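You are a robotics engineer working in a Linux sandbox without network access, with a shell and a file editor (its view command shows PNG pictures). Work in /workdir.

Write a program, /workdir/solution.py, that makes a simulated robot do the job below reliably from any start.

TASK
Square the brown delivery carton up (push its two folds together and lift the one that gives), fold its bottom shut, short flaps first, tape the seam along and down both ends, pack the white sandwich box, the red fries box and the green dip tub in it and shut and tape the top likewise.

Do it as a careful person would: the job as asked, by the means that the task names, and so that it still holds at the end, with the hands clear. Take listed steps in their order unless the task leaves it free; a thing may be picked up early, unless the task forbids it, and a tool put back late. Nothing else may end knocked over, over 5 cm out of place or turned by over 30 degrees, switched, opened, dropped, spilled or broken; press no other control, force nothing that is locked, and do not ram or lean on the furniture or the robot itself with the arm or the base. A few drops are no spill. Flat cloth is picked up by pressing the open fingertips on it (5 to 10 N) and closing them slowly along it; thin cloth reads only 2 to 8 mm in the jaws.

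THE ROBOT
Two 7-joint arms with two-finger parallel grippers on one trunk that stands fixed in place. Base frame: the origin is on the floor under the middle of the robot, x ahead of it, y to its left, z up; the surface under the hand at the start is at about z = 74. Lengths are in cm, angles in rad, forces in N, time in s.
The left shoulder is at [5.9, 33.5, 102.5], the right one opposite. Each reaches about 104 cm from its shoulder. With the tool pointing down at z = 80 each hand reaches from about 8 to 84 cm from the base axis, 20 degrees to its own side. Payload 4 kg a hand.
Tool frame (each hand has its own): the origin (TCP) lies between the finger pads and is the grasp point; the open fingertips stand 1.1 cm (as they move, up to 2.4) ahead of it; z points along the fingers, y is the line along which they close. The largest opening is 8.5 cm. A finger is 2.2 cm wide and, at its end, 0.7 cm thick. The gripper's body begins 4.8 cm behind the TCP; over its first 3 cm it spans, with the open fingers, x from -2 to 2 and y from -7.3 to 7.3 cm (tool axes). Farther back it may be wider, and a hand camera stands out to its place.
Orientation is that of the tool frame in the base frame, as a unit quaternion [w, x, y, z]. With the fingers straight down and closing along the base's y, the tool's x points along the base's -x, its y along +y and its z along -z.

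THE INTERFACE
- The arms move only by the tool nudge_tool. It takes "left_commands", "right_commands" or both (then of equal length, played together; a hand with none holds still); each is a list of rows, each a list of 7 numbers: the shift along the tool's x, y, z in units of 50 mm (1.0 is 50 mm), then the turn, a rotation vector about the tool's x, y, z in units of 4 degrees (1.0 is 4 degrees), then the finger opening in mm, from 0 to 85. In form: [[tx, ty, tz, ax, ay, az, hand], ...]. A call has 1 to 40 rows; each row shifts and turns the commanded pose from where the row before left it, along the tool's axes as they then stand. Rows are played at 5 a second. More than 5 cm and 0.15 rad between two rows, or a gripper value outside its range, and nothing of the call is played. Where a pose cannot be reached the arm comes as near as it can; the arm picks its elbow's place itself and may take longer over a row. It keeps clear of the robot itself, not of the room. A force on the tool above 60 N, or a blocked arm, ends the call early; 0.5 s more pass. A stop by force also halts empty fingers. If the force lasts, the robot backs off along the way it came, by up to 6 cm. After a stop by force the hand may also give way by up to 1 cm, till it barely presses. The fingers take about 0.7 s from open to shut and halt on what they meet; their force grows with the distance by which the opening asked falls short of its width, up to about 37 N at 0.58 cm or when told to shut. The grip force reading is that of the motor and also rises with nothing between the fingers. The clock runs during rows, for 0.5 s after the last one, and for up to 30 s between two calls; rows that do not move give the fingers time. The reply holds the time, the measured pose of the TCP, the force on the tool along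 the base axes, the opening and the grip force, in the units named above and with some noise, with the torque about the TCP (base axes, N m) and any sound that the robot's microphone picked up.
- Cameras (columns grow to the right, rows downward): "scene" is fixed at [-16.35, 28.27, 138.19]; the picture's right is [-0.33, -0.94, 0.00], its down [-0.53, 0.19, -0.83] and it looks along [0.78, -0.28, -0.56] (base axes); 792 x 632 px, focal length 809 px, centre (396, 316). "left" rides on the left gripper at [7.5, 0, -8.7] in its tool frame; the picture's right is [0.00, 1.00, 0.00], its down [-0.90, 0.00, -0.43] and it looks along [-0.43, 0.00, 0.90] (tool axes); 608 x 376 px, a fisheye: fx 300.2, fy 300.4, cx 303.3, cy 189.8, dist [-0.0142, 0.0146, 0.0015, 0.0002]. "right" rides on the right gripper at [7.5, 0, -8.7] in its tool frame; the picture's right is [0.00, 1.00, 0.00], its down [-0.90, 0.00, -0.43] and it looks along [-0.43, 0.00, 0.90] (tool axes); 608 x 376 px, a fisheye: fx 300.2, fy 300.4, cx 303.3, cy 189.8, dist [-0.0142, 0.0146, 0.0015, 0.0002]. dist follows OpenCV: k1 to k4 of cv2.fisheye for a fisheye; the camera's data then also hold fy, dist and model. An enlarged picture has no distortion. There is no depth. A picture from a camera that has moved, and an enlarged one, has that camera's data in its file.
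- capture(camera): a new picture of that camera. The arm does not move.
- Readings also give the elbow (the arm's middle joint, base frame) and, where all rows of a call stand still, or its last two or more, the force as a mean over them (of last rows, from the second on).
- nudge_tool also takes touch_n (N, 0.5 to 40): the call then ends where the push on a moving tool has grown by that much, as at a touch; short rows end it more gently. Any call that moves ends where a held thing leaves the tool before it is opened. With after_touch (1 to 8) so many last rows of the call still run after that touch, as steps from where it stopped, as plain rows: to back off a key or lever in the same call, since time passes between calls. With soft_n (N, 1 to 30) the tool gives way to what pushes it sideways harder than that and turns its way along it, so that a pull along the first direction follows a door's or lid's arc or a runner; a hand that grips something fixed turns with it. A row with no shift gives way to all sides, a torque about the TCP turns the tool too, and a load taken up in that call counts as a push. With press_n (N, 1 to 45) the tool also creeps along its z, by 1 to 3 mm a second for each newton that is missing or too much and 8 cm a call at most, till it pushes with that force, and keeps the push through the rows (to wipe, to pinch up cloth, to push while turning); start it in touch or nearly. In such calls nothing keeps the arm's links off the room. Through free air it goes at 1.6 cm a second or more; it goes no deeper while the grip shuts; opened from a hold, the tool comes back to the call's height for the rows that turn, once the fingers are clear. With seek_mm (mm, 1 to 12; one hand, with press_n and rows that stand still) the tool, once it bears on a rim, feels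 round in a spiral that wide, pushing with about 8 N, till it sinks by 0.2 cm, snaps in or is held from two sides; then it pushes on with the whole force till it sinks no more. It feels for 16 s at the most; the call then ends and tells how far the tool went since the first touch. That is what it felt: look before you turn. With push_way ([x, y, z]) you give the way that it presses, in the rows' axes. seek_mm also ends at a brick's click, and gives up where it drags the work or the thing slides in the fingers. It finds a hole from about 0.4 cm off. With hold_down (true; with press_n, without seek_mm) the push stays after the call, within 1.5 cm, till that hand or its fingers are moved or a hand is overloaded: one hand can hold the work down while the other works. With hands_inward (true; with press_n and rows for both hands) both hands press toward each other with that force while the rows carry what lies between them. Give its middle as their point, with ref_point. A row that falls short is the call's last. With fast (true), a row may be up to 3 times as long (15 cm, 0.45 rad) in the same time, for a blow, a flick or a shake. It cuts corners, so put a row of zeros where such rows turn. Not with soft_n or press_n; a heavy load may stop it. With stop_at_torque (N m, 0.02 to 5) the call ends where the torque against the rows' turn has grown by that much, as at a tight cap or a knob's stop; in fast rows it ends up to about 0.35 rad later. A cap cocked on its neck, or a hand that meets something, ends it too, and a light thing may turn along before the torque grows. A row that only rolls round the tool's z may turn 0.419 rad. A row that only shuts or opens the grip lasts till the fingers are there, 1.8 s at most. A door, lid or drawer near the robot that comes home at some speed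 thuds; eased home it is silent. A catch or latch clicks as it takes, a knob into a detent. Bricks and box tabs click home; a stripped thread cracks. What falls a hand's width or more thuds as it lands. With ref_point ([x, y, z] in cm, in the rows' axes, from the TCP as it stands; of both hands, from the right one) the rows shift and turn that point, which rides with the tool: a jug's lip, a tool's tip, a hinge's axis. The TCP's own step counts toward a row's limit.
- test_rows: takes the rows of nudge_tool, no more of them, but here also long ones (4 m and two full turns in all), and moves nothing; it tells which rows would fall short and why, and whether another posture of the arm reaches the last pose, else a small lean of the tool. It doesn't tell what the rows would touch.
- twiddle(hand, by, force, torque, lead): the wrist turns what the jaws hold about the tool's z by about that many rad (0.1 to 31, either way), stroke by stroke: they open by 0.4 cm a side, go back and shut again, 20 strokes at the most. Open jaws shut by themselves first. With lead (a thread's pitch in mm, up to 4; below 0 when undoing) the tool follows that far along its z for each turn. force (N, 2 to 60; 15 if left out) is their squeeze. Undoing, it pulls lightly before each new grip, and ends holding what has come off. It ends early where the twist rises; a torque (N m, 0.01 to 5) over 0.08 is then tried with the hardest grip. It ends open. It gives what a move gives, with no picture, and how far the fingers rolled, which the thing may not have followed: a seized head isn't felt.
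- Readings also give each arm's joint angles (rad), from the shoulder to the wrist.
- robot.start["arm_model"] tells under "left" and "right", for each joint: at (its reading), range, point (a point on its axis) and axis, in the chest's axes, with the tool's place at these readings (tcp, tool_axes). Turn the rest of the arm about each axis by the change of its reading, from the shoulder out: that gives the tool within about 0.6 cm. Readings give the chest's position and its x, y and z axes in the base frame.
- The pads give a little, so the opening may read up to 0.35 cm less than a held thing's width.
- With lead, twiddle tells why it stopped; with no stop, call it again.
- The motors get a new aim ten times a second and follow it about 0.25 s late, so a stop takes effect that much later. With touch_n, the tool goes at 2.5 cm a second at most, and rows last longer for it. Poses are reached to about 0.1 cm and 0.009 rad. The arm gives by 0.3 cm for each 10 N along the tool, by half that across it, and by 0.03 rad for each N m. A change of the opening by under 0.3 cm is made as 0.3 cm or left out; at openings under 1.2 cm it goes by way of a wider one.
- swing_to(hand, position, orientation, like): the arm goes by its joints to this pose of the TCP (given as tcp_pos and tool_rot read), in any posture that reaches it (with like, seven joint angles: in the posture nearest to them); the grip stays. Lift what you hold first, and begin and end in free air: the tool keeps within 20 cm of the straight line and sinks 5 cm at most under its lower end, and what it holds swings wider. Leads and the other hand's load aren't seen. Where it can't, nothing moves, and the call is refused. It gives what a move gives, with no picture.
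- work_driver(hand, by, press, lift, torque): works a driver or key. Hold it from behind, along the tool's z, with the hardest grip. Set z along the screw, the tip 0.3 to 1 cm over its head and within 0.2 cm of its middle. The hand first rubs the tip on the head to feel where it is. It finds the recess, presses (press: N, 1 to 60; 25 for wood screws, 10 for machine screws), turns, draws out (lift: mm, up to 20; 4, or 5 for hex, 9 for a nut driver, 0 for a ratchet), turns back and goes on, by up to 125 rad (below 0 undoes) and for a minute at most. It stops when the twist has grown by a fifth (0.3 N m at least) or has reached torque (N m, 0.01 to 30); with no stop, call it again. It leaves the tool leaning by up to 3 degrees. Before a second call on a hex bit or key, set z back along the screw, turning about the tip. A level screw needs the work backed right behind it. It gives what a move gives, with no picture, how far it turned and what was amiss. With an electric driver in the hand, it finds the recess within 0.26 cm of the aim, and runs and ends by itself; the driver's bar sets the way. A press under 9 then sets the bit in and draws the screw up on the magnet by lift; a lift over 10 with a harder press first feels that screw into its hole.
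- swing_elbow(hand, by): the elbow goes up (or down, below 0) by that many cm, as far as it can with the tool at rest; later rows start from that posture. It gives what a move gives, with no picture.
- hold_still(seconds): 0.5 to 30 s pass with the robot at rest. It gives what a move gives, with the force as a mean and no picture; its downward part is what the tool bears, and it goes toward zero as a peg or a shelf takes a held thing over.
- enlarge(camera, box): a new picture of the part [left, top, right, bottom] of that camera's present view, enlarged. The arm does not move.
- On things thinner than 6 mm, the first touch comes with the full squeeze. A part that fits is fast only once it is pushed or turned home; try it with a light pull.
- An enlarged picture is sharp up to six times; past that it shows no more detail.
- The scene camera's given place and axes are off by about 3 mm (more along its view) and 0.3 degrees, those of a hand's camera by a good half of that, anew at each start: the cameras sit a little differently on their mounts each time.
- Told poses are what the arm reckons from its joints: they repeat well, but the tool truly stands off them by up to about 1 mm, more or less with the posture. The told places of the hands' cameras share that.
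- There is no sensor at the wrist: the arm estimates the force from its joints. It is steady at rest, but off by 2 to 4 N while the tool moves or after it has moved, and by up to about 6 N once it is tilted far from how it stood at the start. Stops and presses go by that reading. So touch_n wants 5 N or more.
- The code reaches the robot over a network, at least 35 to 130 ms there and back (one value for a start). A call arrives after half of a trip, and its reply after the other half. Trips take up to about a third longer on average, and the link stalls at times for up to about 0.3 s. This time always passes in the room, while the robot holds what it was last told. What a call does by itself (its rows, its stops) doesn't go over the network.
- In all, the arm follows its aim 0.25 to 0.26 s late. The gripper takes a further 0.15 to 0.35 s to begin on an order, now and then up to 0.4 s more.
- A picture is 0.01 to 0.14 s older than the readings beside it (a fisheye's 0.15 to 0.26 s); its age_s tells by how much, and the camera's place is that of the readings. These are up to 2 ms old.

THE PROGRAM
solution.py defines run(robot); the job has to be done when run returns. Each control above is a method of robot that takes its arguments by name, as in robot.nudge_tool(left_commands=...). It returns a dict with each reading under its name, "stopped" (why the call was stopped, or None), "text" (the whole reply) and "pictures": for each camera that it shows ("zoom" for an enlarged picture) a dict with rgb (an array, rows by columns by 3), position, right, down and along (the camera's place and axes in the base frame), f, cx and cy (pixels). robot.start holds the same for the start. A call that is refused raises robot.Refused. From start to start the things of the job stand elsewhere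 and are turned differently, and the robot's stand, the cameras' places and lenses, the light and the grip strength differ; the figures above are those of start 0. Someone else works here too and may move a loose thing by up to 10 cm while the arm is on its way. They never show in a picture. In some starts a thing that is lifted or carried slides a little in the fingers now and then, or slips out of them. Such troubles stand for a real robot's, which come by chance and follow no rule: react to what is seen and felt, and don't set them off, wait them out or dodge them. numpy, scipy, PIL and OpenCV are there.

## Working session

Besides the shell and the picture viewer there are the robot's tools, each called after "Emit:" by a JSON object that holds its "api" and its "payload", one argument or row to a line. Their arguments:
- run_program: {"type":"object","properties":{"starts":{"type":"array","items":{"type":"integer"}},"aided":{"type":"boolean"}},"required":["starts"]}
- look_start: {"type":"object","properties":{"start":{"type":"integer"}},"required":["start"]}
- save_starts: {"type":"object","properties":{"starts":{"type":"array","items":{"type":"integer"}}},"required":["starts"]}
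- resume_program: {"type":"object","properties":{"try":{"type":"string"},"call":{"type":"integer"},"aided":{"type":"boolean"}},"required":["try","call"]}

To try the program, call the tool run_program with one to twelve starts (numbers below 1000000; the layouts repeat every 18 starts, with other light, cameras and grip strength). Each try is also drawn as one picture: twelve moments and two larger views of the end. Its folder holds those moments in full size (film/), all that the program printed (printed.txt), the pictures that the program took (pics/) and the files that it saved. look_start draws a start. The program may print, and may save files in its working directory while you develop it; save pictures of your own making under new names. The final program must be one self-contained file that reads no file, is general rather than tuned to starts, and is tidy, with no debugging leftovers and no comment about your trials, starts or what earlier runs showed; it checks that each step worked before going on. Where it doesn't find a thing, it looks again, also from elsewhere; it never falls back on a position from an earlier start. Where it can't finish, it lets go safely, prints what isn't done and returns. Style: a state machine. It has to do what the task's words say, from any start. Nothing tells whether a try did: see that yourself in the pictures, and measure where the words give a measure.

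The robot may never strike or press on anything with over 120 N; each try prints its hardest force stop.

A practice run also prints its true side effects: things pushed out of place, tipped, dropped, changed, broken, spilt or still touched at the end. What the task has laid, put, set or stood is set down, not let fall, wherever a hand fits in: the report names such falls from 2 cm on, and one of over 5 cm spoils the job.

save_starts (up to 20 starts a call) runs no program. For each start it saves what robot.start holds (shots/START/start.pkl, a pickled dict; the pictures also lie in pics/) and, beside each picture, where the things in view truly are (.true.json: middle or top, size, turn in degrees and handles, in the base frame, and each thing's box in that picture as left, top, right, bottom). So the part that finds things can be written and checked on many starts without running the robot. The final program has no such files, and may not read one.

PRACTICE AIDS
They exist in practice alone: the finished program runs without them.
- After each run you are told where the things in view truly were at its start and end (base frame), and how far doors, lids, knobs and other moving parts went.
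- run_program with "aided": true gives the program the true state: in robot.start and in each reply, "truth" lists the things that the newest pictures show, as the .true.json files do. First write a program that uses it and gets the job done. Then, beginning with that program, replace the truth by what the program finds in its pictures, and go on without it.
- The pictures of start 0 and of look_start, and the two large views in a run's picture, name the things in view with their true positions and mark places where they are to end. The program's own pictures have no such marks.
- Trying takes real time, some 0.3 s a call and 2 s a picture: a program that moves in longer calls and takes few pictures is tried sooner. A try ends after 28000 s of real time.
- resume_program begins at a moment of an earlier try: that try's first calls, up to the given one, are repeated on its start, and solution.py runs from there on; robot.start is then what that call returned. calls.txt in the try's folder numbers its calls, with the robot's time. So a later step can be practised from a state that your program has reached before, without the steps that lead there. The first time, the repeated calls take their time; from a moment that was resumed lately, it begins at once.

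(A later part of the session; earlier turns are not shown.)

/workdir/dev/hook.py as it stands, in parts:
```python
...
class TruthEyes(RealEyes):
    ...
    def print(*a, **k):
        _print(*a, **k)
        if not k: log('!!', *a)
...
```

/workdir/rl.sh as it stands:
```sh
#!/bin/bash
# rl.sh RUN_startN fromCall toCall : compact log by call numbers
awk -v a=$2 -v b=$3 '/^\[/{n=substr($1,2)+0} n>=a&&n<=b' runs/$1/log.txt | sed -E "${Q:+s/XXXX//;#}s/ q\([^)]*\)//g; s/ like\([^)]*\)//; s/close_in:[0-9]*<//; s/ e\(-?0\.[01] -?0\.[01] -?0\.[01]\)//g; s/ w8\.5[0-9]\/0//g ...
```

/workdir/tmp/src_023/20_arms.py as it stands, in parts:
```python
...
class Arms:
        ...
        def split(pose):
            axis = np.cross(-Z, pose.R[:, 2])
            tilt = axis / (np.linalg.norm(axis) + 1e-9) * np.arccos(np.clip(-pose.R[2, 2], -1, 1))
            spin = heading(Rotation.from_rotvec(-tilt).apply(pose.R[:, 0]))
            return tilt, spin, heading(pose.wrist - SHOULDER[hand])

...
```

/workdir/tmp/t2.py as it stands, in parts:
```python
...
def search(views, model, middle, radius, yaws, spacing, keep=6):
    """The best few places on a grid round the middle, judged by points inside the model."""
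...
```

Emit:
{"api": "run_program", "payload": {
  "starts": [0,3,4,8,16,12],
  "aided": true
}}

```text
start 0: the program ran to its end; ended at 104 s after 44 calls; force stops 0; side effects: none; picture: runs/033_start0/film.png
truly, at the start (base frame, cm): brown delivery carton middle [59.9, -4.4, 74.2], turned -61.0 degrees; white sandwich box middle [51.8, 20.3, 77.3], turned -159.0 degrees; brown delivery carton inside top [56.0, -6.5, 82.8], turned -61.0 degrees; red fries box middle [48.7, 29.2, 77.2], turned -164.0 degrees; green dip tub middle [45.8, 37.7, 77.1], turned -161.0 degrees; brown delivery carton front bottom flap middle [51.7, -8.9, 74.2], turned to 0.0 degrees (shut 90.0, open 0.0); brown delivery carton back bottom flap middle [60.0, -23.8, 75.2], turned to 0.0 degrees (shut 90.0, open 0.0); brown delivery carton left bottom flap middle [50.3, -5.7, 74.9], turned to 0.0 degrees (shut 90.0, open 0.0); black order board middle [48.9, 28.8, 74.6], turned -161.0 degrees; brown delivery carton back wall middle [68.2, -19.2, 75.2], turned to 178.0 degrees (shut 90.0, open 0.0); brown delivery carton left wall middle [58.2, -1.3, 74.9], turned to 2.0 degrees (shut 90.0, open 0.0); brown delivery carton front top flap middle [68.1, 0.2, 74.2], turned to 0.0 degrees (shut 90.0, open 0.0); brown delivery carton left top flap middle [66.0, 3.1, 74.9], turned to 0.0 degrees (shut 90.0, open 0.0); brown delivery carton back top flap middle [76.4, -14.6, 75.2], turned to 0.0 degrees (shut 90.0, open 0.0)
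truly, at the end (base frame, cm): brown delivery carton middle [56.2, -15.7, 87.6], turned -65.0 degrees; white sandwich box middle [51.8, 20.3, 77.3], turned -159.0 degrees; red fries box middle [48.7, 29.2, 77.2], turned -164.0 degrees; green dip tub middle [45.8, 37.7, 77.1], turned -161.0 degrees; brown delivery carton right bottom flap middle [69.2, -22.9, 96.6], turned to -0.0 degrees (shut 90.0, open 0.0); brown delivery carton left bottom flap middle [58.8, -0.8, 96.6], turned to -0.0 degrees (shut 90.0, open 0.0); brown delivery carton left wall middle [58.8, -0.8, 87.6], turned to 90.6 degrees (shut 90.0, open 0.0); brown delivery carton right wall middle [69.2, -22.9, 87.6], turned to 90.6 degrees (shut 90.0, open 0.0); brown delivery carton left top flap middle [58.8, -0.8, 78.7], turned to -0.0 degrees (shut 90.0, open 0.0); brown delivery carton right top flap middle [69.2, -22.9, 78.7], turned to -0.0 degrees (shut 90.0, open 0.0); brown delivery carton back wall middle [71.8, -8.1, 87.6], turned to 89.4 degrees (shut 90.0, open 0.0); brown delivery carton back bottom flap middle [71.8, -8.1, 97.0], turned to 0.0 degrees (shut 90.0, open 0.0); brown delivery carton front bottom flap middle [56.2, -15.7, 97.0], turned to 0.0 degrees (shut 90.0, open 0.0); red tape gun middle [89.3, -30.5, 76.9], turned 35.0 degrees; brown delivery carton back top flap middle [71.8, -8.1, 78.3], turned to 0.4 degrees (shut 90.0, open 0.0); brown delivery carton front top flap middle [56.2, -15.7, 78.3], turned to 0.0 degrees (shut 90.0, open 0.0)
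truly, parts that move: brown delivery carton front bottom flap turns from 90 (shut) to 0 (open) degrees: 0 at the start, 0 to 0 on the way, 0 at the end; brown delivery carton back bottom flap turns from 90 (shut) to 0 (open) degrees: 0 at the start, 0 to 0 on the way, 0 at the end; brown delivery carton left bottom flap turns from 90 (shut) to 0 (open) degrees: 0 at the start, 0 to 0 on the way, -0 at the end; brown delivery carton back wall turns from 90 (shut) to 0 (open) degrees: 178 at the start, 45 to 178 on the way, 89.4 at the end; brown delivery carton left wall turns from 90 (shut) to 0 (open) degrees: 2 at the start, 2 to 135 on the way, 90.6 at the end; brown delivery carton front top flap turns from 90 (shut) to 0 (open) degrees: 0 at the start, 0 to 0 on the way, 0 at the end; brown delivery carton left top flap turns from 90 (shut) to 0 (open) degrees: 0 at the start, 0 to 0 on the way, -0 at the end; brown delivery carton back top flap turns from 90 (shut) to 0 (open) degrees: 0 at the start, 0 to 0.4 on the way, 0.4 at the end

start 3: the program ran to its end; ended at 166 s after 76 calls; force stops 0; side effects: none; picture: runs/033_start3/film.png
truly, at the start (base frame, cm): brown delivery carton middle [60.7, 1.3, 74.2], turned -44.0 degrees; white sandwich box middle [46.4, 18.7, 77.3], turned -130.0 degrees; brown delivery carton inside top [57.6, -1.9, 82.8], turned -44.0 degrees; red fries box middle [39.4, 25.1, 77.2], turned -135.0 degrees; green dip tub middle [32.7, 31.1, 77.1], turned -132.0 degrees; brown delivery carton left bottom flap middle [51.9, -2.7, 74.9], turned to 0.0 degrees (shut 90.0, open 0.0); brown delivery carton front bottom flap middle [54.2, -5.4, 74.2], turned to 0.0 degrees (shut 90.0, open 0.0);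 black order board middle [39.7, 24.7, 74.6], turned -132.0 degrees; brown delivery carton left wall middle [58.2, 3.8, 74.9], turned to 2.0 degrees (shut 90.0, open 0.0); brown delivery carton back bottom flap middle [66.3, -17.3, 75.2], turned to 0.0 degrees (shut 90.0, open 0.0); brown delivery carton left top flap middle [64.5, 10.2, 74.9], turned to 0.0 degrees (shut 90.0, open 0.0); brown delivery carton right bottom flap middle [69.1, -19.5, 74.5], turned to -0.0 degrees (shut 90.0, open 0.0); brown delivery carton back wall middle [72.9, -10.6, 75.2], turned to 178.0 degrees (shut 90.0, open 0.0); brown delivery carton front top flap middle [67.3, 8.0, 74.2], turned to 0.0 degrees (shut 90.0, open 0.0); brown delivery carton right wall middle [75.4, -13.0, 74.5], turned to 2.0 degrees (shut 90.0, open 0.0)
truly, at the end (base frame, cm): brown delivery carton middle [56.2, -17.7, 87.6], turned -65.0 degrees; white sandwich box middle [46.4, 18.7, 77.3], turned -130.0 degrees; brown delivery carton inside top [64.1, -14.1, 92.1], turned -65.0 degrees; red fries box middle [39.4, 25.1, 77.2], turned -135.0 degrees; green dip tub middle [32.7, 31.1, 77.1], turned -132.0 degrees; brown delivery carton right bottom flap middle [69.1, -25.0, 96.6], turned to -0.0 degrees (shut 90.0, open 0.0); brown delivery carton left bottom flap middle [59.0, -2.9, 96.6], turned to 0.0 degrees (shut 90.0, open 0.0); brown delivery carton left wall middle [59.0, -2.9, 87.6], turned to 90.9 degrees (shut 90.0, open 0.0); brown delivery carton right wall middle [69.1, -25.0, 87.6], turned to 90.9 degrees (shut 90.0, open 0.0); brown delivery carton left top flap middle [59.0, -2.9, 78.7], turned to 0.0 degrees (shut 90.0, open 0.0); brown delivery carton right top flap middle [69.1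, -25.0, 78.7], turned to -0.0 degrees (shut 90.0, open 0.0); brown delivery carton front bottom flap middle [56.2, -17.7, 97.0], turned to 0.1 degrees (shut 90.0, open 0.0); brown delivery carton back bottom flap middle [71.9, -10.2, 97.0], turned to 0.0 degrees (shut 90.0, open 0.0); brown delivery carton back wall middle [71.9, -10.2, 87.6], turned to 89.1 degrees (shut 90.0, open 0.0); brown delivery carton back top flap middle [71.9, -10.2, 78.3], turned to 0.1 degrees (shut 90.0, open 0.0); brown delivery carton front top flap middle [56.2, -17.7, 78.3], turned to 0.1 degrees (shut 90.0, open 0.0)
truly, parts that move: brown delivery carton left bottom flap turns from 90 (shut) to 0 (open) degrees: 0 at the start, 0 to 0 on the way, 0 at the end; brown delivery carton front bottom flap turns from 90 (shut) to 0 (open) degrees: 0 at the start, 0 to 0.1 on the way, 0.1 at the end; brown delivery carton left wall turns from 90 (shut) to 0 (open) degrees: 2 at the start, 2 to 135 on the way, 90.9 at the end; brown delivery carton back bottom flap turns from 90 (shut) to 0 (open) degrees: 0 at the start, 0 to 0 on the way, 0 at the end; brown delivery carton left top flap turns from 90 (shut) to 0 (open) degrees: 0 at the start, 0 to 0 on the way, 0 at the end; brown delivery carton right bottom flap turns from 90 (shut) to 0 (open) degrees: -0 at the start, -0 to -0 on the way, -0 at the end; brown delivery carton back wall turns from 90 (shut) to 0 (open) degrees: 178 at the start, 45 to 178 on the way, 89.1 at the end; brown delivery carton front top flap turns from 90 (shut) to 0 (open) degrees: 0 at the start, 0 to 0.1 on the way, 0.1 at the end

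start 4: the program ran to its end; ended at 197 s after 92 calls; force stops 1, the hardest at 60 N; side effects: none; picture: runs/033_start4/film.png
truly, at the start (base frame, cm): brown delivery carton middle [60.8, -13.4, 74.2], turned -45.0 degrees; white sandwich box middle [53.7, 12.1, 77.3], turned -58.0 degrees; brown delivery carton inside top [57.7, -16.6, 82.8], turned -45.0 degrees; red fries box middle [45.5, 7.3, 77.2], turned -63.0 degrees; green dip tub middle [37.7, 2.8, 77.1], turned -60.0 degrees; black order board middle [45.9, 7.6, 74.6], turned -60.0 degrees; brown delivery carton left top flap middle [64.7, -4.6, 74.9], turned to 0.0 degrees (shut 90.0, open 0.0); brown delivery carton left wall middle [58.3, -11.0, 74.9], turned to 2.0 degrees (shut 90.0, open 0.0); brown delivery carton left bottom flap middle [52.0, -17.3, 74.9], turned to 0.0 degrees (shut 90.0, open 0.0); brown delivery carton front bottom flap middle [54.2, -20.1, 74.2], turned to 0.0 degrees (shut 90.0, open 0.0); brown delivery carton front top flap middle [67.4, -6.8, 74.2], turned to 0.0 degrees (shut 90.0, open 0.0); brown delivery carton back bottom flap middle [66.2, -32.1, 75.2], turned to 0.0 degrees (shut 90.0, open 0.0); brown delivery carton right bottom flap middle [68.9, -34.3, 74.5], turned to -0.0 degrees (shut 90.0, open 0.0); brown delivery carton back wall middle [72.8, -25.5, 75.2], turned to 178.0 degrees (shut 90.0, open 0.0); brown delivery carton right wall middle [75.3, -28.0, 74.5], turned to 2.0 degrees (shut 90.0, open 0.0); carton leaflet middle [93.0, 6.7, 87.3], turned -45.0 degrees
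truly, at the end (base frame, cm): brown delivery carton middle [66.8, -14.5, 74.2], turned -57.0 degrees; white sandwich box middle [53.7, 12.1, 77.3], turned -58.0 degrees; brown delivery carton inside top [63.1, -16.9, 82.8], turned -57.0 degrees; red fries box middle [45.5, 7.3, 77.2], turned -63.0 degrees; green dip tub middle [37.7, 2.8, 77.1], turned -60.0 degrees; brown delivery carton back wall middle [74.7, -26.8, 83.2], turned to 149.4 degrees (shut 90.0, open 0.0); brown delivery carton back bottom flap middle [66.8, -31.9, 83.1], turned to 1.5 degrees (shut 90.0, open 0.0); brown delivery carton left wall middle [64.2, -10.5, 78.9], turned to 30.6 degrees (shut 90.0, open 0.0); brown delivery carton right wall middle [77.3, -30.8, 78.5], turned to 30.6 degrees (shut 90.0, open 0.0); brown delivery carton left bottom flap middle [56.7, -15.3, 78.9], turned to 0.0 degrees (shut 90.0, open 0.0); brown delivery carton right bottom flap middle [69.8, -35.7, 78.5], turned to -1.1 degrees (shut 90.0, open 0.0); brown delivery carton back top flap middle [82.6, -21.7, 83.2], turned to 0.0 degrees (shut 90.0, open 0.0); brown delivery carton left top flap middle [71.8, -5.6, 78.9], turned to 0.0 degrees (shut 90.0, open 0.0); brown delivery carton right top flap middle [84.9, -25.9, 78.5], turned to -0.0 degrees (shut 90.0, open 0.0); red tape gun middle [92.9, -40.0, 76.9], turned 45.0 degrees; brown delivery carton front bottom flap middle [58.9, -19.6, 74.3], turned to 1.2 degrees (shut 90.0, open 0.0)
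truly, parts that move: brown delivery carton left top flap turns from 90 (shut) to 0 (open) degrees: 0 at the start, 0 to 0 on the way, 0 at the end; brown delivery carton left wall turns from 90 (shut) to 0 (open) degrees: 2 at the start, 2 to 135 on the way, 30.6 at the end; brown delivery carton left bottom flap turns from 90 (shut) to 0 (open) degrees: 0 at the start, 0 to 0 on the way, 0 at the end; brown delivery carton front bottom flap turns from 90 (shut) to 0 (open) degrees: 0 at the start, 0 to 1.3 on the way, 1.2 at the end; brown delivery carton front top flap turns from 90 (shut) to 0 (open) degrees: 0 at the start, 0 to 0.2 on the way, 0.2 at the end; brown delivery carton back bottom flap turns from 90 (shut) to 0 (open) degrees: 0 at the start, 0 to 4.6 on the way, 1.5 at the end; brown delivery carton right bottom flap turns from 90 (shut) to 0 (open) degrees: -0 at the start, -1.6 to -0 on the way, -1.1 at the end; brown delivery carton back wall turns from 90 (shut) to 0 (open) degrees: 178 at the start, 45 to 178 on the way, 149.4 at the end
turn: an arm was stopped: stopped in row 20 (right hand): the arm was blocked (hand on something outside); the commanded pose is now the measured one
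turn: an arm was stopped: stopped in row 26 (right hand): the force on the tool passed its limit at 60 N (the readings are from after the stop); the commanded pose is now the measured one
turn: an arm was stopped: stopped in row 20 (right hand): the arm was blocked (hand on something outside); the commanded pose is now the measured one
turn: the hands do not feel the carton
turn: the carton does not stay in one place
Not done: taping its bottom, packing it, taping its top

start 8: the program ran to its end; ended at 109 s after 44 calls; force stops 0; side effects: none; picture: runs/033_start8/film.png
truly, at the start (base frame, cm): brown delivery carton middle [60.6, -10.1, 74.2], turned -53.0 degrees; white sandwich box middle [52.6, 12.3, 77.3], turned -135.0 degrees; brown delivery carton inside top [57.0, -12.8, 82.8], turned -53.0 degrees; red fries box middle [46.1, 19.2, 77.2], turned -140.0 degrees; green dip tub middle [40.0, 25.8, 77.1], turned -137.0 degrees; brown delivery carton front bottom flap middle [53.0, -15.7, 74.2], turned to 0.0 degrees (shut 90.0, open 0.0); brown delivery carton left bottom flap middle [51.2, -12.7, 74.9], turned to 0.0 degrees (shut 90.0, open 0.0); brown delivery carton back bottom flap middle [63.1, -29.4, 75.2], turned to 0.0 degrees (shut 90.0, open 0.0); brown delivery carton left wall middle [58.5, -7.3, 74.9], turned to 2.0 degrees (shut 90.0, open 0.0); black order board middle [46.5, 18.9, 74.6], turned -137.0 degrees; brown delivery carton right bottom flap middle [65.6, -31.9, 74.5], turned to -0.0 degrees (shut 90.0, open 0.0); brown delivery carton back wall middle [70.7, -23.8, 75.2], turned to 178.0 degrees (shut 90.0, open 0.0); brown delivery carton right wall middle [72.8, -26.6, 74.5], turned to 2.0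 degrees (shut 90.0, open 0.0); brown delivery carton left top flap middle [65.7, -1.9, 74.9], turned to 0.0 degrees (shut 90.0, open 0.0); brown delivery carton front top flap middle [68.1, -4.5, 74.2], turned to 0.0 degrees (shut 90.0, open 0.0); brown delivery carton back top flap middle [78.2, -18.2, 75.2], turned to 0.0 degrees (shut 90.0, open 0.0)
truly, at the end (base frame, cm): brown delivery carton middle [54.1, -22.8, 87.6], turned -65.0 degrees; white sandwich box middle [52.6, 12.3, 77.3], turned -135.0 degrees; brown delivery carton right bottom flap middle [67.1, -30.0, 96.6], turned to -0.0 degrees (shut 90.0, open 0.0); brown delivery carton left bottom flap middle [56.7, -7.9, 96.6], turned to 0.0 degrees (shut 90.0, open 0.0); brown delivery carton left wall middle [56.7, -7.9, 87.6], turned to 90.7 degrees (shut 90.0, open 0.0); brown delivery carton right wall middle [67.2, -30.0, 87.6], turned to 90.7 degrees (shut 90.0, open 0.0); brown delivery carton left top flap middle [56.7, -7.9, 78.7], turned to 0.0 degrees (shut 90.0, open 0.0); brown delivery carton right top flap middle [67.1, -30.0, 78.7], turned to -0.0 degrees (shut 90.0, open 0.0); brown delivery carton back bottom flap middle [69.7, -15.1, 97.0], turned to 0.0 degrees (shut 90.0, open 0.0); brown delivery carton back wall middle [69.7, -15.1, 87.6], turned to 89.3 degrees (shut 90.0, open 0.0); brown delivery carton front bottom flap middle [54.1, -22.8, 97.0], turned to 0.1 degrees (shut 90.0, open 0.0); brown delivery carton back top flap middle [69.7, -15.1, 78.3], turned to 0.0 degrees (shut 90.0, open 0.0); brown delivery carton front top flap middle [54.1, -22.8, 78.3], turned to 0.1 degrees (shut 90.0, open 0.0); red tape gun middle [89.9, -38.5, 76.9], turned 57.0 degrees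; black order board middle [46.5, 18.9, 74.6], turned -137.0 degrees; carton leaflet middle [94.4, 4.3, 87.3], turned -30.0 degrees
truly, parts that move: brown delivery carton front bottom flap turns from 90 (shut) to 0 (open) degrees: 0 at the start, 0 to 0.1 on the way, 0.1 at the end; brown delivery carton left bottom flap turns from 90 (shut) to 0 (open) degrees: 0 at the start, 0 to 0 on the way, 0 at the end; brown delivery carton back bottom flap turns from 90 (shut) to 0 (open) degrees: 0 at the start, 0 to 0 on the way, 0 at the end; brown delivery carton left wall turns from 90 (shut) to 0 (open) degrees: 2 at the start, 2 to 135 on the way, 90.7 at the end; brown delivery carton right bottom flap turns from 90 (shut) to 0 (open) degrees: -0 at the start, -0 to -0 on the way, -0 at the end; brown delivery carton back wall turns from 90 (shut) to 0 (open) degrees: 178 at the start, 45 to 178 on the way, 89.3 at the end; brown delivery carton right wall turns from 90 (shut) to 0 (open) degrees: 2 at the start, 2 to 135 on the way, 90.7 at the end; brown delivery carton left top flap turns from 90 (shut) to 0 (open) degrees: 0 at the start, 0 to 0 on the way, 0 at the end

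start 16: the program ran to its end; ended at 196 s after 93 calls; force stops 0; side effects: none; picture: runs/033_start16/film.png
truly, at the start (base frame, cm): brown delivery carton middle [60.8, -13.4, 74.2], turned -45.0 degrees; white sandwich box middle [44.3, 0.5, 77.3], turned -137.0 degrees; brown delivery carton inside top [57.7, -16.6, 82.8], turned -45.0 degrees; red fries box middle [38.1, 7.7, 77.2], turned -142.0 degrees; green dip tub middle [32.2, 14.4, 77.1], turned -139.0 degrees; brown delivery carton left bottom flap middle [52.0, -17.3, 74.9], turned to 0.0 degrees (shut 90.0, open 0.0); brown delivery carton front bottom flap middle [54.2, -20.1, 74.2], turned to 0.0 degrees (shut 90.0, open 0.0); black order board middle [38.4, 7.3, 74.6], turned -139.0 degrees; brown delivery carton back bottom flap middle [66.2, -32.1, 75.2], turned to 0.0 degrees (shut 90.0, open 0.0); brown delivery carton left wall middle [58.3, -11.0, 74.9], turned to 2.0 degrees (shut 90.0, open 0.0); brown delivery carton left top flap middle [64.7, -4.6, 74.9], turned to 0.0 degrees (shut 90.0, open 0.0); brown delivery carton back wall middle [72.8, -25.5, 75.2], turned to 178.0 degrees (shut 90.0, open 0.0); brown delivery carton front top flap middle [67.4, -6.8, 74.2], turned to 0.0 degrees (shut 90.0, open 0.0); brown delivery carton back top flap middle [79.5, -18.8, 75.2], turned to 0.0 degrees (shut 90.0, open 0.0)
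truly, at the end (base frame, cm): brown delivery carton middle [55.1, -22.9, 87.6], turned -65.0 degrees; white sandwich box middle [44.3, 0.5, 77.3], turned -137.0 degrees; brown delivery carton inside top [62.9, -19.3, 92.1], turned -65.0 degrees; red fries box middle [38.1, 7.7, 77.2], turned -142.0 degrees; green dip tub middle [32.2, 14.4, 77.1], turned -139.0 degrees; brown delivery carton right bottom flap middle [68.0, -30.1, 96.6], turned to 1.2 degrees (shut 90.0, open 0.0); brown delivery carton left bottom flap middle [57.7, -8.1, 96.6], turned to -0.0 degrees (shut 90.0, open 0.0); brown delivery carton left wall middle [57.7, -8.1, 87.6], turned to 91.0 degrees (shut 90.0, open 0.0); brown delivery carton right wall middle [68.1, -30.1, 87.6], turned to 91.0 degrees (shut 90.0, open 0.0); brown delivery carton left top flap middle [57.7, -8.1, 78.7], turned to -0.0 degrees (shut 90.0, open 0.0); brown delivery carton right top flap middle [68.0, -30.1, 78.7], turned to -0.0 degrees (shut 90.0, open 0.0); brown delivery carton back wall middle [70.7, -15.3, 87.6], turned to 89.0 degrees (shut 90.0, open 0.0); brown delivery carton back bottom flap middle [70.7, -15.3, 97.0], turned to 0.0 degrees (shut 90.0, open 0.0); brown delivery carton front bottom flap middle [55.1, -22.9, 97.0], turned to 0.1 degrees (shut 90.0, open 0.0); brown delivery carton back top flap middle [70.6, -15.3, 78.3], turned to 0.3 degrees (shut 90.0, open 0.0); black order board middle [38.4, 7.3, 74.6], turned -139.0 degrees
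truly, parts that move: brown delivery carton left bottom flap turns from 90 (shut) to 0 (open) degrees: 0 at the start, 0 to 0 on the way, -0 at the end; brown delivery carton front bottom flap turns from 90 (shut) to 0 (open) degrees: 0 at the start, 0 to 0.1 on the way, 0.1 at the end; brown delivery carton back bottom flap turns from 90 (shut) to 0 (open) degrees: 0 at the start, 0 to 0 on the way, 0 at the end; brown delivery carton left wall turns from 90 (shut) to 0 (open) degrees: 2 at the start, 2 to 135 on the way, 91 at the end; brown delivery carton left top flap turns from 90 (shut) to 0 (open) degrees: 0 at the start, 0 to 0 on the way, -0 at the end; brown delivery carton back wall turns from 90 (shut) to 0 (open) degrees: 178 at the start, 45 to 178 on the way, 89 at the end; brown delivery carton front top flap turns from 90 (shut) to 0 (open) degrees: 0 at the start, 0 to 0.4 on the way, 0.4 at the end; brown delivery carton back top flap turns from 90 (shut) to 0 (open) degrees: 0 at the start, 0 to 0.3 on the way, 0.3 at the end
turn: the right arm does not get there
turn: the right arm does not get there

start 12: the program ran to its end; ended at 106 s after 48 calls; force stops 0; side effects: none; picture: runs/033_start12/film.png
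truly, at the start (base frame, cm): brown delivery carton middle [58.5, -17.5, 74.2], turned -90.0 degrees; white sandwich box middle [61.9, 16.9, 77.3], turned 70.0 degrees; brown delivery carton inside top [54.0, -17.5, 82.8], turned -90.0 degrees; red fries box middle [70.8, 13.4, 77.2], turned 65.0 degrees; green dip tub middle [79.1, 10.1, 77.1], turned 68.0 degrees; brown delivery carton back bottom flap middle [49.1, -34.5, 75.2], turned to 0.0 degrees (shut 90.0, open 0.0); brown delivery carton right bottom flap middle [49.5, -38.0, 74.5], turned to -0.0 degrees (shut 90.0, open 0.0); brown delivery carton back wall middle [58.5, -34.5, 75.2], turned to 178.0 degrees (shut 90.0, open 0.0); brown delivery carton front bottom flap middle [49.1, -17.5, 74.2], turned to 0.0 degrees (shut 90.0, open 0.0); brown delivery carton right wall middle [58.5, -38.0, 74.5], turned to 2.0 degrees (shut 90.0, open 0.0); brown delivery carton left bottom flap middle [49.5, -14.0, 74.9], turned to 0.0 degrees (shut 90.0, open 0.0); black order board middle [70.3, 13.6, 74.6], turned 68.0 degrees; brown delivery carton left wall middle [58.5, -14.0, 74.9], turned to 2.0 degrees (shut 90.0, open 0.0); brown delivery carton back top flap middle [67.9, -34.5, 75.2], turned to 0.0 degrees (shut 90.0, open 0.0); brown delivery carton right top flap middle [67.5, -38.0, 74.5], turned to -0.0 degrees (shut 90.0, open 0.0); brown delivery carton front top flap middle [67.9, -17.5, 74.2], turned to 0.0 degrees (shut 90.0, open 0.0)
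truly, at the end (base frame, cm): brown delivery carton middle [47.9, -28.8, 87.6], turned -70.0 degrees; white sandwich box middle [61.9, 16.9, 77.3], turned 70.0 degrees; red fries box middle [70.8, 13.4, 77.2], turned 65.0 degrees; green dip tub middle [79.1, 10.1, 77.1], turned 68.0 degrees; brown delivery carton right bottom flap middle [60.2, -37.4, 96.6], turned to -0.0 degrees (shut 90.0, open 0.0); brown delivery carton left bottom flap middle [52.0, -14.5, 96.6], turned to -0.0 degrees (shut 90.0, open 0.0); brown delivery carton left wall middle [52.0, -14.5, 87.6], turned to 89.6 degrees (shut 90.0, open 0.0); brown delivery carton right wall middle [60.2, -37.4, 87.6], turned to 89.6 degrees (shut 90.0, open 0.0); brown delivery carton left top flap middle [52.0, -14.5, 78.7], turned to -0.0 degrees (shut 90.0, open 0.0); brown delivery carton right top flap middle [60.2, -37.4, 78.7], turned to -0.0 degrees (shut 90.0, open 0.0); brown delivery carton back wall middle [64.3, -23.0, 87.6], turned to 90.4 degrees (shut 90.0, open 0.0); brown delivery carton back bottom flap middle [64.3, -23.0, 97.0], turned to 0.0 degrees (shut 90.0, open 0.0); brown delivery carton front bottom flap middle [47.9, -28.8, 97.0], turned to 0.1 degrees (shut 90.0, open 0.0); red tape gun middle [62.5, -59.0, 76.9], turned 0.0 degrees; brown delivery carton back top flap middle [64.3, -23.0, 78.3], turned to 0.0 degrees (shut 90.0, open 0.0); brown delivery carton front top flap middle [47.9, -28.8, 78.3], turned to 0.2 degrees (shut 90.0, open 0.0)
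truly, parts that move: brown delivery carton back bottom flap turns from 90 (shut) to 0 (open) degrees: 0 at the start, 0 to 0 on the way, 0 at the end; brown delivery carton right bottom flap turns from 90 (shut) to 0 (open) degrees: -0 at the start, -0 to -0 on the way, -0 at the end; brown delivery carton back wall turns from 90 (shut) to 0 (open) degrees: 178 at the start, 45 to 178 on the way, 90.4 at the end; brown delivery carton front bottom flap turns from 90 (shut) to 0 (open) degrees: 0 at the start, 0 to 0.1 on the way, 0.1 at the end; brown delivery carton right wall turns from 90 (shut) to 0 (open) degrees: 2 at the start, 2 to 135 on the way, 89.6 at the end; brown delivery carton left bottom flap turns from 90 (shut) to 0 (open) degrees: 0 at the start, 0 to 0 on the way, -0 at the end; brown delivery carton left wall turns from 90 (shut) to 0 (open) degrees: 2 at the start, 2 to 135 on the way, 89.6 at the end; brown delivery carton back top flap turns from 90 (shut) to 0 (open) degrees: 0 at the start, 0 to 0 on the way, 0 at the end
```

```bash
cd /workdir && W=260 ./rl.sh 033_start4 1 62; echo; W=260 ./rl.sh 033_start16 18 80 | grep -v "^   see" | cut -c1-220
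```

```text
[4] 14s square:232 |r p(31.3 -0.8 13.2) e(31.1 20.0 -16.8) F(-3 -1 -1)  d(-0.2 0.0) -0 t0
[5] 18s square:232 swing_to |l p(7.3 -11.0 34.9) e(29.0 -22.2 10.6) F(2 -0 -0)
[6] 23s square:232 swing_to |l p(-14.4 0.1 12.7) e(-21.7 11.1 -22.2) F(0 0 2)
[7] 25s square:232 |l p(-14.5 0.1 12.8) F(0 -0 2)
   see carton  (60.8 -13.6) -45 err(0.2 -0.1) -0.4 (0.97 0.99 168605.00) 0.9s
[11] 28s square:233 |l p(-14.4 0.1 5.3) e(0.1 -0.0 -7.5) F(2 0 4) |r p(31.2 -0.8 5.7) e(-0.1 -0.4 -7.5) F(0 -1 1)  d(-0.2 0.1) 0 t0
[12] 29s square:234 |l p(-14.4 0.1 2.8) e(0.0 0.0 -2.5) F(1 -0 3) |r p(31.2 -0.8 3.2) e(-0.0 -0.0 -2.5) F(-1 -0 2)
[13] 31s square:235 |l p(-13.1 0.1 2.8) e(1.4 -0.0 0.0) F(-3 -1 2) |r p(29.6 -1.0 3.3) e(-1.7 -0.2 0.1) F(2 -0 -0)  d(-0.1 0.0) 0 t0
[14] 33s square:238 |l p(-13.4 0.1 2.8) e(-0.5 0.0 0.0) F(-8 -1 5) |r p(28.8 -1.2 8.7) e(-0.6 -0.4 5.5) F(9 -1 0)  d(-0.5 0.0) -1 t8
[15] 35s square:238 |l p(-13.0 0.2 2.7) F(-16 -1 7) |r p(28.6 -1.3 11.5) e(0.8 -0.5 3.0) F(11 -2 3)  d(-0.3 -0.0) -1 t11
[16] 36s square:238 |l p(-12.0 0.2 2.7) e(1.1 0.0 -0.0) F(-4 -0 1) |r p(27.6 -1.1 13.8) e(0.8 -0.3 2.6) F(4 -3 2)  d(1.1 0.1) 0 t2
[17] 38s square:238 |l p(-11.9 0.1 2.7) e(1.2 -0.0 -0.1) F(-3 0 -0) |r p(25.4 -0.9 15.7) e(-0.1 -0.1 2.1) F(3 -1 3)  d(1.6 -0.0) 0 t0
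[18] 41s square:238 |l p(-7.8 0.2 2.8) e(5.4 0.1 0.0) F(-4 0 1) |r p(19.5 -1.0 19.6) e(-4.3 -0.2 4.0) F(4 -0 3)  d(6.4 0.1) 0 t0
[19] 44s square:238 |l p(-13.5 0.6 5.4) e(0.1 0.3 2.6) F(1 1 0) |r p(11.7 -0.9 18.6) e(-1.6 -0.1 -0.8) F(1 -1 1)  d(2.2 0.1) 0 t0
[20] 46s square:238 |l p(-14.6 0.8 4.6) e(1.1 0.1 -0.8) F(1 -1 -0) |r p(7.8 -0.9 16.8) e(-1.6 -0.1 -1.9) F(1 -0 2)  d(2.4 0.1) 0 t0
[21] 48s square:238 |l p(-17.6 0.7 3.8) e(-0.9 -0.1 -0.8) F(-3 -2 4) |r p(2.8 -0.9 14.5) e(-2.7 -0.0 -2.2) F(3 -0 8)  d(0.6 0.1) 0 t2
[22] 58s square:243 hold_still
[23] 62s square:244 |r p(13.6 -0.9 18.3) e(11.2 -0.1 4.3) F(-0 -2 1)  d(0.6 0.1) 0 t0
[24] 64s square:246 |l p(-27.5 1.0 12.6) e(-10.0 0.1 9.1) F(4 -1 1)  d(0.6 0.1) 0 t0
[25] 69s square:247 |r p(7.2 -0.9 21.4) e(-6.5 -0.0 3.1) F(-0 -1 2)  d(-0.5 0.1) -1 t0
[26] 75s watch:166<square:249 |l p(-22.8 -1.9 21.2) e(-3.3 -2.8 8.7) F(1 -0 0) w8.48/0 |r p(12.4 -8.5 26.2) e(-2.8 -7.6 4.9) F(-1 -1 -1) w8.48/0  d(7.5 0.1) -1 t0
   see likeliest  (0, 90, 0, 0, 0)  2.1s
>> turn at call 29
[30] 83s carry:287 |r p(14.5 -3.6 18.7) e(8.7 5.0 -7.6) F(-2 -2 4) STOP stopped in row 20 (right hand): the arm was blocked (hand on something outside); the commanded pose is now the measured one  d(0.9 -0.1) -0 t0
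!! turn: an arm was stopped: stopped in row 20 (right hand): the arm was blocked (hand on something outside); the commanded pose is now the measured one
[31] 84s back_off:133<recover:81 |l p(-29.4 -2.4 21.2) F(3 -1 2) w8.48/0
[32] 85s back_off:134<recover:81 |l p(-31.8 -2.6 23.1) e(-2.4 -0.3 1.9) F(3 -0 0) w8.48/0
[33] 87s back_off:133<recover:81 |r p(14.5 -3.6 18.6) F(-1 -3 5) w1.09/0
[34] 89s back_off:134<recover:81 |r p(15.7 -5.6 20.5) e(1.2 -2.0 1.9) F(1 -1 -0) w1.01/0  d(0.9 -0.1) -0 t0
[35] 90s rise:122<back_off:135 |l p(-31.5 -2.6 28.2) e(0.2 0.0 5.1) F(2 -0 2) w8.48/0 |r p(12.9 -6.4 28.1) e(-2.8 -0.8 7.4) F(-1 0 0) w1.01/0
>> turn at call 35
[36] 96s carry:287 |l p(-19.4 -0.8 13.3) e(12.1 1.8 -14.9) F(1 0 2) w5.99/0 |r p(15.2 -3.8 19.4) e(2.2 2.7 -8.8) F(-1 -3 5) STOP stopped in row 26 (right hand): the force on the tool passed its limit at 60 N (the readings are from after the stop); the commande
!! turn: an arm was stopped: stopped in row 26 (right hand): the force on the tool passed its limit at 60 N (the readings are from after the stop); the commanded pose is now the measured one
[37] 98s back_off:133<recover:81 |l p(-19.4 -0.9 13.3) F(0 0 2) w7.00/0
[38] 99s back_off:134<recover:81 |l p(-20.9 -2.7 15.4) e(-1.5 -1.8 2.1) F(2 -0 1) w7.00/0
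[39] 102s back_off:133<recover:81 |r p(15.3 -3.7 19.7) e(0.0 0.1 0.2) F(-1 -0 3) w1.01/0
[40] 103s back_off:134<recover:81 |r p(16.3 -5.8 21.3) e(1.0 -1.9 1.8) F(-1 0 -0) w1.01/0  d(0.9 -0.1) -1 t0
[41] 105s rise:122<back_off:135 |l p(-20.9 -2.7 28.3) e(-0.1 -0.1 13.0) F(2 1 2) w7.00/0 |r p(13.7 -6.6 28.0) e(-2.7 -0.8 6.6) F(-1 -1 1) w1.01/0
>> turn at call 41
[42] 110s carry:287 |l p(-19.4 -0.9 13.4) e(1.5 1.7 -14.8) F(2 0 2) w5.99/0 |r p(15.8 -4.0 18.5) e(2.0 2.7 -9.7) F(-1 -1 3) STOP stopped in row 20 (right hand): the arm was blocked (hand on something outside); the commanded pose is now the measured one  d(0.4 
!! turn: an arm was stopped: stopped in row 20 (right hand): the arm was blocked (hand on something outside); the commanded pose is now the measured one
[43] 112s back_off:133<recover:81 |l p(-19.4 -0.9 13.4) F(2 0 2) w7.00/0  d(0.4 0.3) -2 t0
[44] 114s back_off:134<recover:81 |l p(-20.8 -2.7 15.3) e(-1.4 -1.8 2.0) F(3 0 1) w7.00/0
[45] 116s back_off:133<recover:81 |r p(15.9 -4.0 18.9) e(0.1 -0.0 0.4) F(-1 -2 6) w0.92/0  d(0.4 0.4) -2 t1
[46] 117s back_off:134<recover:81 |r p(16.8 -6.0 20.6) e(1.1 -2.0 2.1) F(-2 -1 1) w1.01/0  d(0.4 0.1) -3 t0
[47] 119s rise:122<back_off:135 |l p(-20.9 -2.6 28.2) e(-0.1 0.0 12.8) F(2 1 1) w7.00/0 |r p(13.8 -7.0 28.2) e(-3.0 -1.0 7.6) F(-1 -0 0) w1.01/0
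>> turn at call 47
[48] 124s carry:287 |l p(-19.4 -0.8 13.3) e(1.4 1.9 -14.9) F(1 -1 2) w5.99/0 |r p(13.6 -3.5 14.1) e(-0.3 3.5 -14.1) F(-1 -2 2)  d(-5.4 1.9) -6 t0
   see carton  (64.5 -20.1) -51 err(0.3 -4.1) 0.9 (0.78 0.82 124934.80) 2.1s
[52] 130s carry:287 |l p(-19.4 -0.8 13.4) e(-5.4 -0.9 0.1) F(3 -0 2) w5.99/0 |r p(19.6 -0.8 14.2) e(0.5 -1.3 0.1) F(1 -1 1)  d(-0.3 4.3) -1 t0
   see carton  (64.2 -20.3) -52 err(0.4 -4.6) -0.4 (0.80 0.77 94423.60) 2.0s
[56] 133s carry:289<turn:260 |l p(-16.4 -0.8 9.3) e(3.1 0.0 -4.1) F(4 -1 1) w5.99/0 |r p(16.5 -0.8 10.2) e(-3.0 -0.7 -4.0) F(0 -1 2)  d(-3.1 5.6) -5 t0
[57] 136s carry:290<turn:260 |l p(-14.0 -0.8 9.4) e(2.4 -0.1 0.0) F(2 0 2) w5.99/0 |r p(14.0 -0.7 10.3) e(-2.5 -0.0 0.0) F(0 -0 1)
[58] 137s carry:292<turn:260 |l p(-18.5 -0.8 9.4) e(-4.6 -0.0 0.0) F(3 1 1) w5.99/0 |r p(18.5 -0.7 10.2) e(4.5 -0.0 -0.1) F(0 0 1)
!! turn: the hands do not feel the carton
[59] 139s back_off:133<recover:81 |l p(-18.4 -0.8 9.4) F(3 1 1) w7.00/0
[60] 140s back_off:134<recover:81 |l p(-19.9 -2.6 11.4) e(-1.4 -1.8 2.0) F(2 -0 1) w7.00/0
[61] 142s back_off:133<recover:81 |r p(18.6 -0.8 10.2) F(0 0 1) w1.01/0  d(-3.1 5.6) -5 t0
[62] 143s back_off:134<recover:81 |r p(19.7 -2.3 12.7) e(1.2 -1.5 2.5) F(-0 0 1) w1.01/0  d(-3.1 5.6) -5 t0

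[21] 43s make_room:195 |l p(-11.3 -0.0 4.8) e(-0.1 -0.1 -8.1) F(1 -0 2)  d(-0.0 0.0) 0 t0
[22] 46s make_room:196 |l p(-11.2 0.1 3.3) e(-0.1 -0.0 -1.5) F(0 0 3) STOP stopped in row 12 (left hand): the force on the tool changed by as much as was asked; the commanded pose now lies on the row's line, as far along
[23] 48s make_room:197 |l p(-7.8 0.1 3.4) e(3.4 0.0 0.0) F(-0 -0 4)  d(2.3 0.1) 0 t0
[24] 53s find_carton:161 |l p(-9.2 0.1 12.8) e(-1.5 -0.0 9.5) F(2 1 -0)
>> square at call 27
[28] 61s square:232 |l p(-14.4 0.2 12.7) e(-2.9 0.1 -0.1) F(1 -1 0) |r p(31.2 -0.9 13.4) e(35.2 19.4 -15.1) F(-1 -1 -1)  d(0.0 0.1) 0 t0
[32] 64s square:233 |l p(-14.5 0.0 5.3) e(-0.2 -0.3 -7.4) F(1 -0 1) |r p(31.1 -0.8 5.8) e(-0.2 0.3 -7.6) F(-0 -0 -1)  d(0.1 0.1) -0 t0
[33] 65s square:234 |l p(-14.5 0.1 2.8) e(-0.0 -0.0 -2.5) F(2 0 1) |r p(31.1 -0.8 3.2) e(-0.0 -0.0 -2.5) F(-0 -0 -0)
[34] 67s square:235 |l p(-13.2 0.0 2.8) e(1.3 -0.1 -0.0) F(-2 0 3) |r p(29.4 -1.0 3.3) e(-1.7 -0.1 0.0) F(3 0 -1)  d(-0.2 0.1) -0 t0
[35] 70s square:238 |l p(-13.5 0.0 2.7) e(-0.6 -0.1 -0.1) F(-7 1 2) |r p(28.6 -1.2 8.8) e(-0.6 -0.4 5.5) F(9 -0 -1)  d(-0.6 -0.1) -1 t8
[36] 72s square:238 |l p(-13.1 0.1 2.6) F(-13 0 3) |r p(28.4 -1.2 11.6) e(0.7 -0.4 3.1) F(10 -0 0)  d(-0.2 -0.1) -1 t9
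[37] 73s square:238 |l p(-11.9 0.0 2.6) e(1.2 -0.1 -0.1) F(-3 -0 -0) |r p(27.1 -1.0 13.6) e(0.4 -0.2 2.4) F(4 -1 -1)  d(1.3 -0.0) -0 t0
[38] 74s square:238 |l p(-12.0 0.1 2.6) e(1.1 -0.0 -0.2) F(-2 -0 -1) |r p(25.3 -1.0 15.5) e(-0.1 -0.1 2.0) F(3 -1 -2)  d(1.4 0.0) -0 t0
[39] 78s square:238 |l p(-7.9 0.0 2.8) e(5.3 -0.1 0.1) F(-6 -2 1) |r p(19.4 -1.3 19.4) e(-4.2 -0.3 3.8) F(4 0 0)  d(6.3 -0.1) -0 t0
[40] 81s square:238 |l p(-13.6 0.5 5.3) e(0.0 0.2 2.5) F(-2 0 1) |r p(11.6 -1.2 18.4) e(-1.7 -0.0 -0.9) F(2 -1 -1)  d(2.1 -0.2) -1 t0
[41] 82s square:238 |l p(-14.6 0.7 4.6) e(1.1 0.1 -0.8) F(-1 -0 -1) |r p(7.8 -1.2 16.5) e(-1.6 0.0 -2.0) F(1 -1 -1)  d(2.5 -0.2) -1 t0
[42] 85s square:238 |l p(-17.7 0.7 3.8) e(-1.0 -0.1 -0.8) F(-4 -2 2) |r p(2.8 -1.3 14.3) e(-2.8 -0.1 -2.3) F(6 -0 6)  d(0.6 -0.3) -1 t2
[43] 95s square:243 hold_still
[44] 99s square:244 |r p(13.6 -1.1 18.1) e(11.2 0.1 4.3) F(-0 -0 -2)  d(0.6 -0.3) -1 t0
[45] 101s square:246 |l p(-27.6 0.9 12.6) e(-10.0 -0.0 9.1) F(1 -1 2)  d(0.6 -0.3) -1 t0
[46] 106s square:247 |r p(7.2 -1.2 21.2) e(-6.5 0.0 3.0) F(-0 -0 -3)  d(-0.4 -0.4) -2 t0
[47] 112s watch:166<square:249 |l p(-23.1 -2.0 21.3) e(-3.5 -2.9 8.8) F(1 0 1) |r p(8.8 -10.1 26.2) e(-6.4 -8.9 5.0) F(-1 0 -0)  d(7.6 -0.4) -2 t0
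>> turn at call 50
[51] 119s carry:287 swing_to |l p(-19.4 -0.9 13.4) e(10.9 2.5 -7.9) F(1 1 2)  d(0.2 -0.3) 0 t0
[52] 121s carry:287 |l p(-19.4 -0.8 13.4) F(1 1 1) w6.04/0
[53] 124s carry:287 swing_to |r p(17.1 -35.1 41.0) e(15.2 -25.2 14.8) F(-1 -1 -1)
[54] 129s carry:287 swing_to |r p(27.8 -35.1 35.2) e(10.7 0.1 -5.9) F(0 -0 -2)
[55] 131s carry:287 swing_to |r p(10.3 -4.9 14.1) e(-17.4 30.2 -21.1) F(3 -2 0)  d(-1.3 0.4) -1 t0
[56] 133s carry:287 |r p(10.3 -4.8 14.0) F(-0 -1 -2)  d(-3.1 1.3) 1 t0
[60] 138s carry:287 |l p(-19.3 -0.8 13.4) e(-3.2 1.2 0.1) F(1 1 1) w6.04/0 |r p(11.5 -4.5 14.0) e(-1.9 2.4 -0.0) F(-0 -0 -2)  d(-0.3 -0.5) -2 t0
[64] 141s carry:289<turn:260 |l p(-17.0 -1.0 10.4) e(1.9 0.5 -3.0) F(1 0 3) w6.04/0 |r p(15.0 -2.1 11.3) e(3.0 2.6 -2.7) F(-0 -1 -2) ['right OOR: row 3 (row 3: joint 4 at its end (1 is at the shoulder); short by 0.6 cm a
[65] 142s carry:289<turn:260 |l p(-16.4 -0.8 9.4) e(0.6 0.2 -1.0) F(1 1 2) w6.04/0 |r p(15.1 -2.1 11.2) F(-1 -1 -1) ['right OOR: row 1 (row 1: joint 4 at its end (1 is at the shoulder); short by 2.1 cm and 0.0 rad)']  d(
!! turn: the right arm does not get there
[66] 144s back_off:133<recover:81 |l p(-16.4 -0.8 9.3) F(1 1 1) w7.04/0
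[67] 145s back_off:134<recover:81 |l p(-17.8 -2.5 11.4) e(-1.4 -1.8 2.0) F(2 -0 1) w7.04/0
[68] 147s back_off:133<recover:81 |r p(15.1 -2.1 11.2) F(-1 -1 -1) w1.00/0
[69] 149s back_off:134<recover:81 |r p(16.1 -4.0 13.2) e(1.0 -1.9 2.0) F(-0 -1 -2) w1.00/0
[70] 151s rise:122<back_off:135 |l p(-17.9 -2.5 28.2) e(-0.1 0.0 16.8) F(1 0 1) w7.04/0 |r p(10.8 -6.2 28.2) e(-5.5 -2.2 14.9) F(-0 -0 -1) w1.00/0  d(0.0 -0.9) -2 t0
>> turn at call 70
[71] 156s carry:287 |l p(-19.4 -0.8 13.3) e(-1.6 1.8 -14.9) F(1 1 2) w6.04/0 |r p(12.3 -4.2 14.0) e(1.4 2.2 -14.2) F(0 -1 -5)  d(-0.0 -1.0) -2 t0
[75] 161s carry:289<turn:260 |l p(-16.3 -0.8 9.4) e(2.7 -0.4 -3.9) F(1 1 1) w6.04/0 |r p(15.3 -1.9 11.0) e(2.7 2.0 -3.0) F(-0 -0 -2) ['right OOR: row 4 (row 4: joint 4 at its end (1 is at the shoulder); short by 1.7 cm a
!! turn: the right arm does not get there
[76] 163s back_off:133<recover:81 |l p(-16.4 -0.7 9.4) F(1 1 1) w7.04/0
[77] 164s back_off:134<recover:81 |l p(-17.7 -2.6 11.5) e(-1.4 -1.8 2.1) F(-0 0 1) w7.04/0
[78] 166s back_off:133<recover:81 |r p(15.4 -1.9 11.0) F(-1 -1 -2) w1.00/0
[79] 168s back_off:134<recover:81 |r p(16.4 -3.9 13.2) e(1.1 -2.0 2.2) F(-1 -1 -2) w1.00/0
[80] 170s rise:122<back_off:135 |l p(-17.9 -2.5 28.2) e(-0.1 0.1 16.8) F(1 -0 1) w7.04/0 |r p(11.1 -6.1 28.3) e(-5.4 -2.2 15.2) F(0 -0 -2) w1.00/0  d(0.1 -0.8) -3 t0
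>> turn at call 80
```

View /workdir/runs/033_start4/film.png

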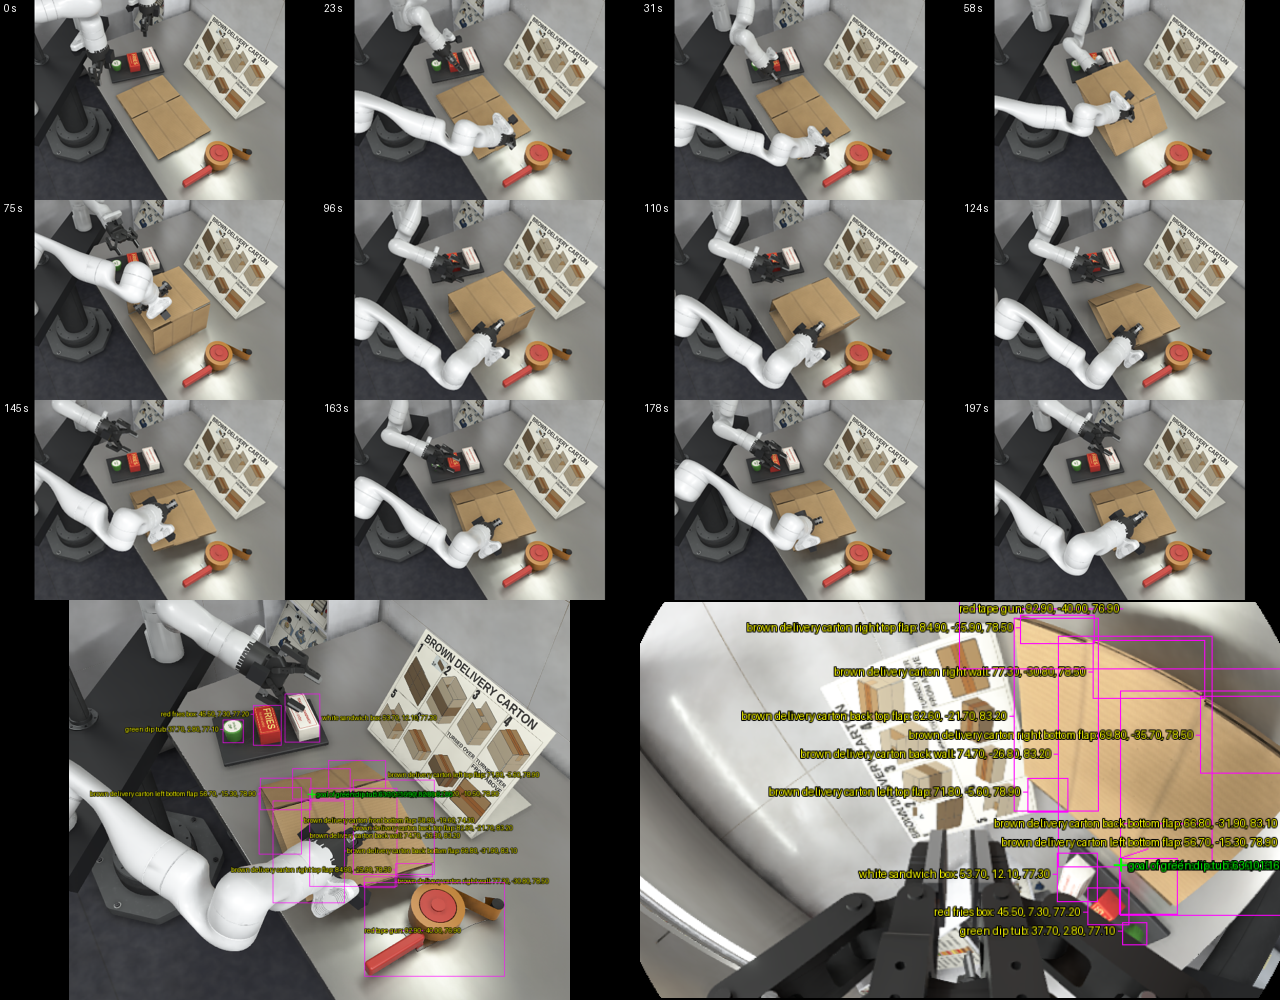

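```bash
cd /workdir && grep -h "MOVED" runs/02[7-9]_*/log.txt runs/03*/log.txt | awk '{print $2,$3}' | sort | uniq -c; for f in runs/02[789]_*/log.txt; do python3 - $f <<'P'
import sys,re
L=open(sys.argv[1]).read().split('\n'); last=None
for i,l in enumerate(L):
    m=re.search(r' d\((-?[\d.]+) (-?[\d.]+)\) (-?\d+) t',l)
    if m and ('close_in' in l or 'find_carton' in l or 'travel' in l):
        d=(float(m[1])**2+float(m[2])**2)**.5
        if d>3.5: print(sys.argv[1][5:16], l[:60], m[0])
P
done | head -30
```

```text
      2 dip tub
      2 fries box
      8 sandwich box
     40 tape gun
028_start3/ [549] 1058s close_in:87<find_carton:107 |l p(-5.3 -0.0 22.9)  d(0.8 3.6) -13 t
```

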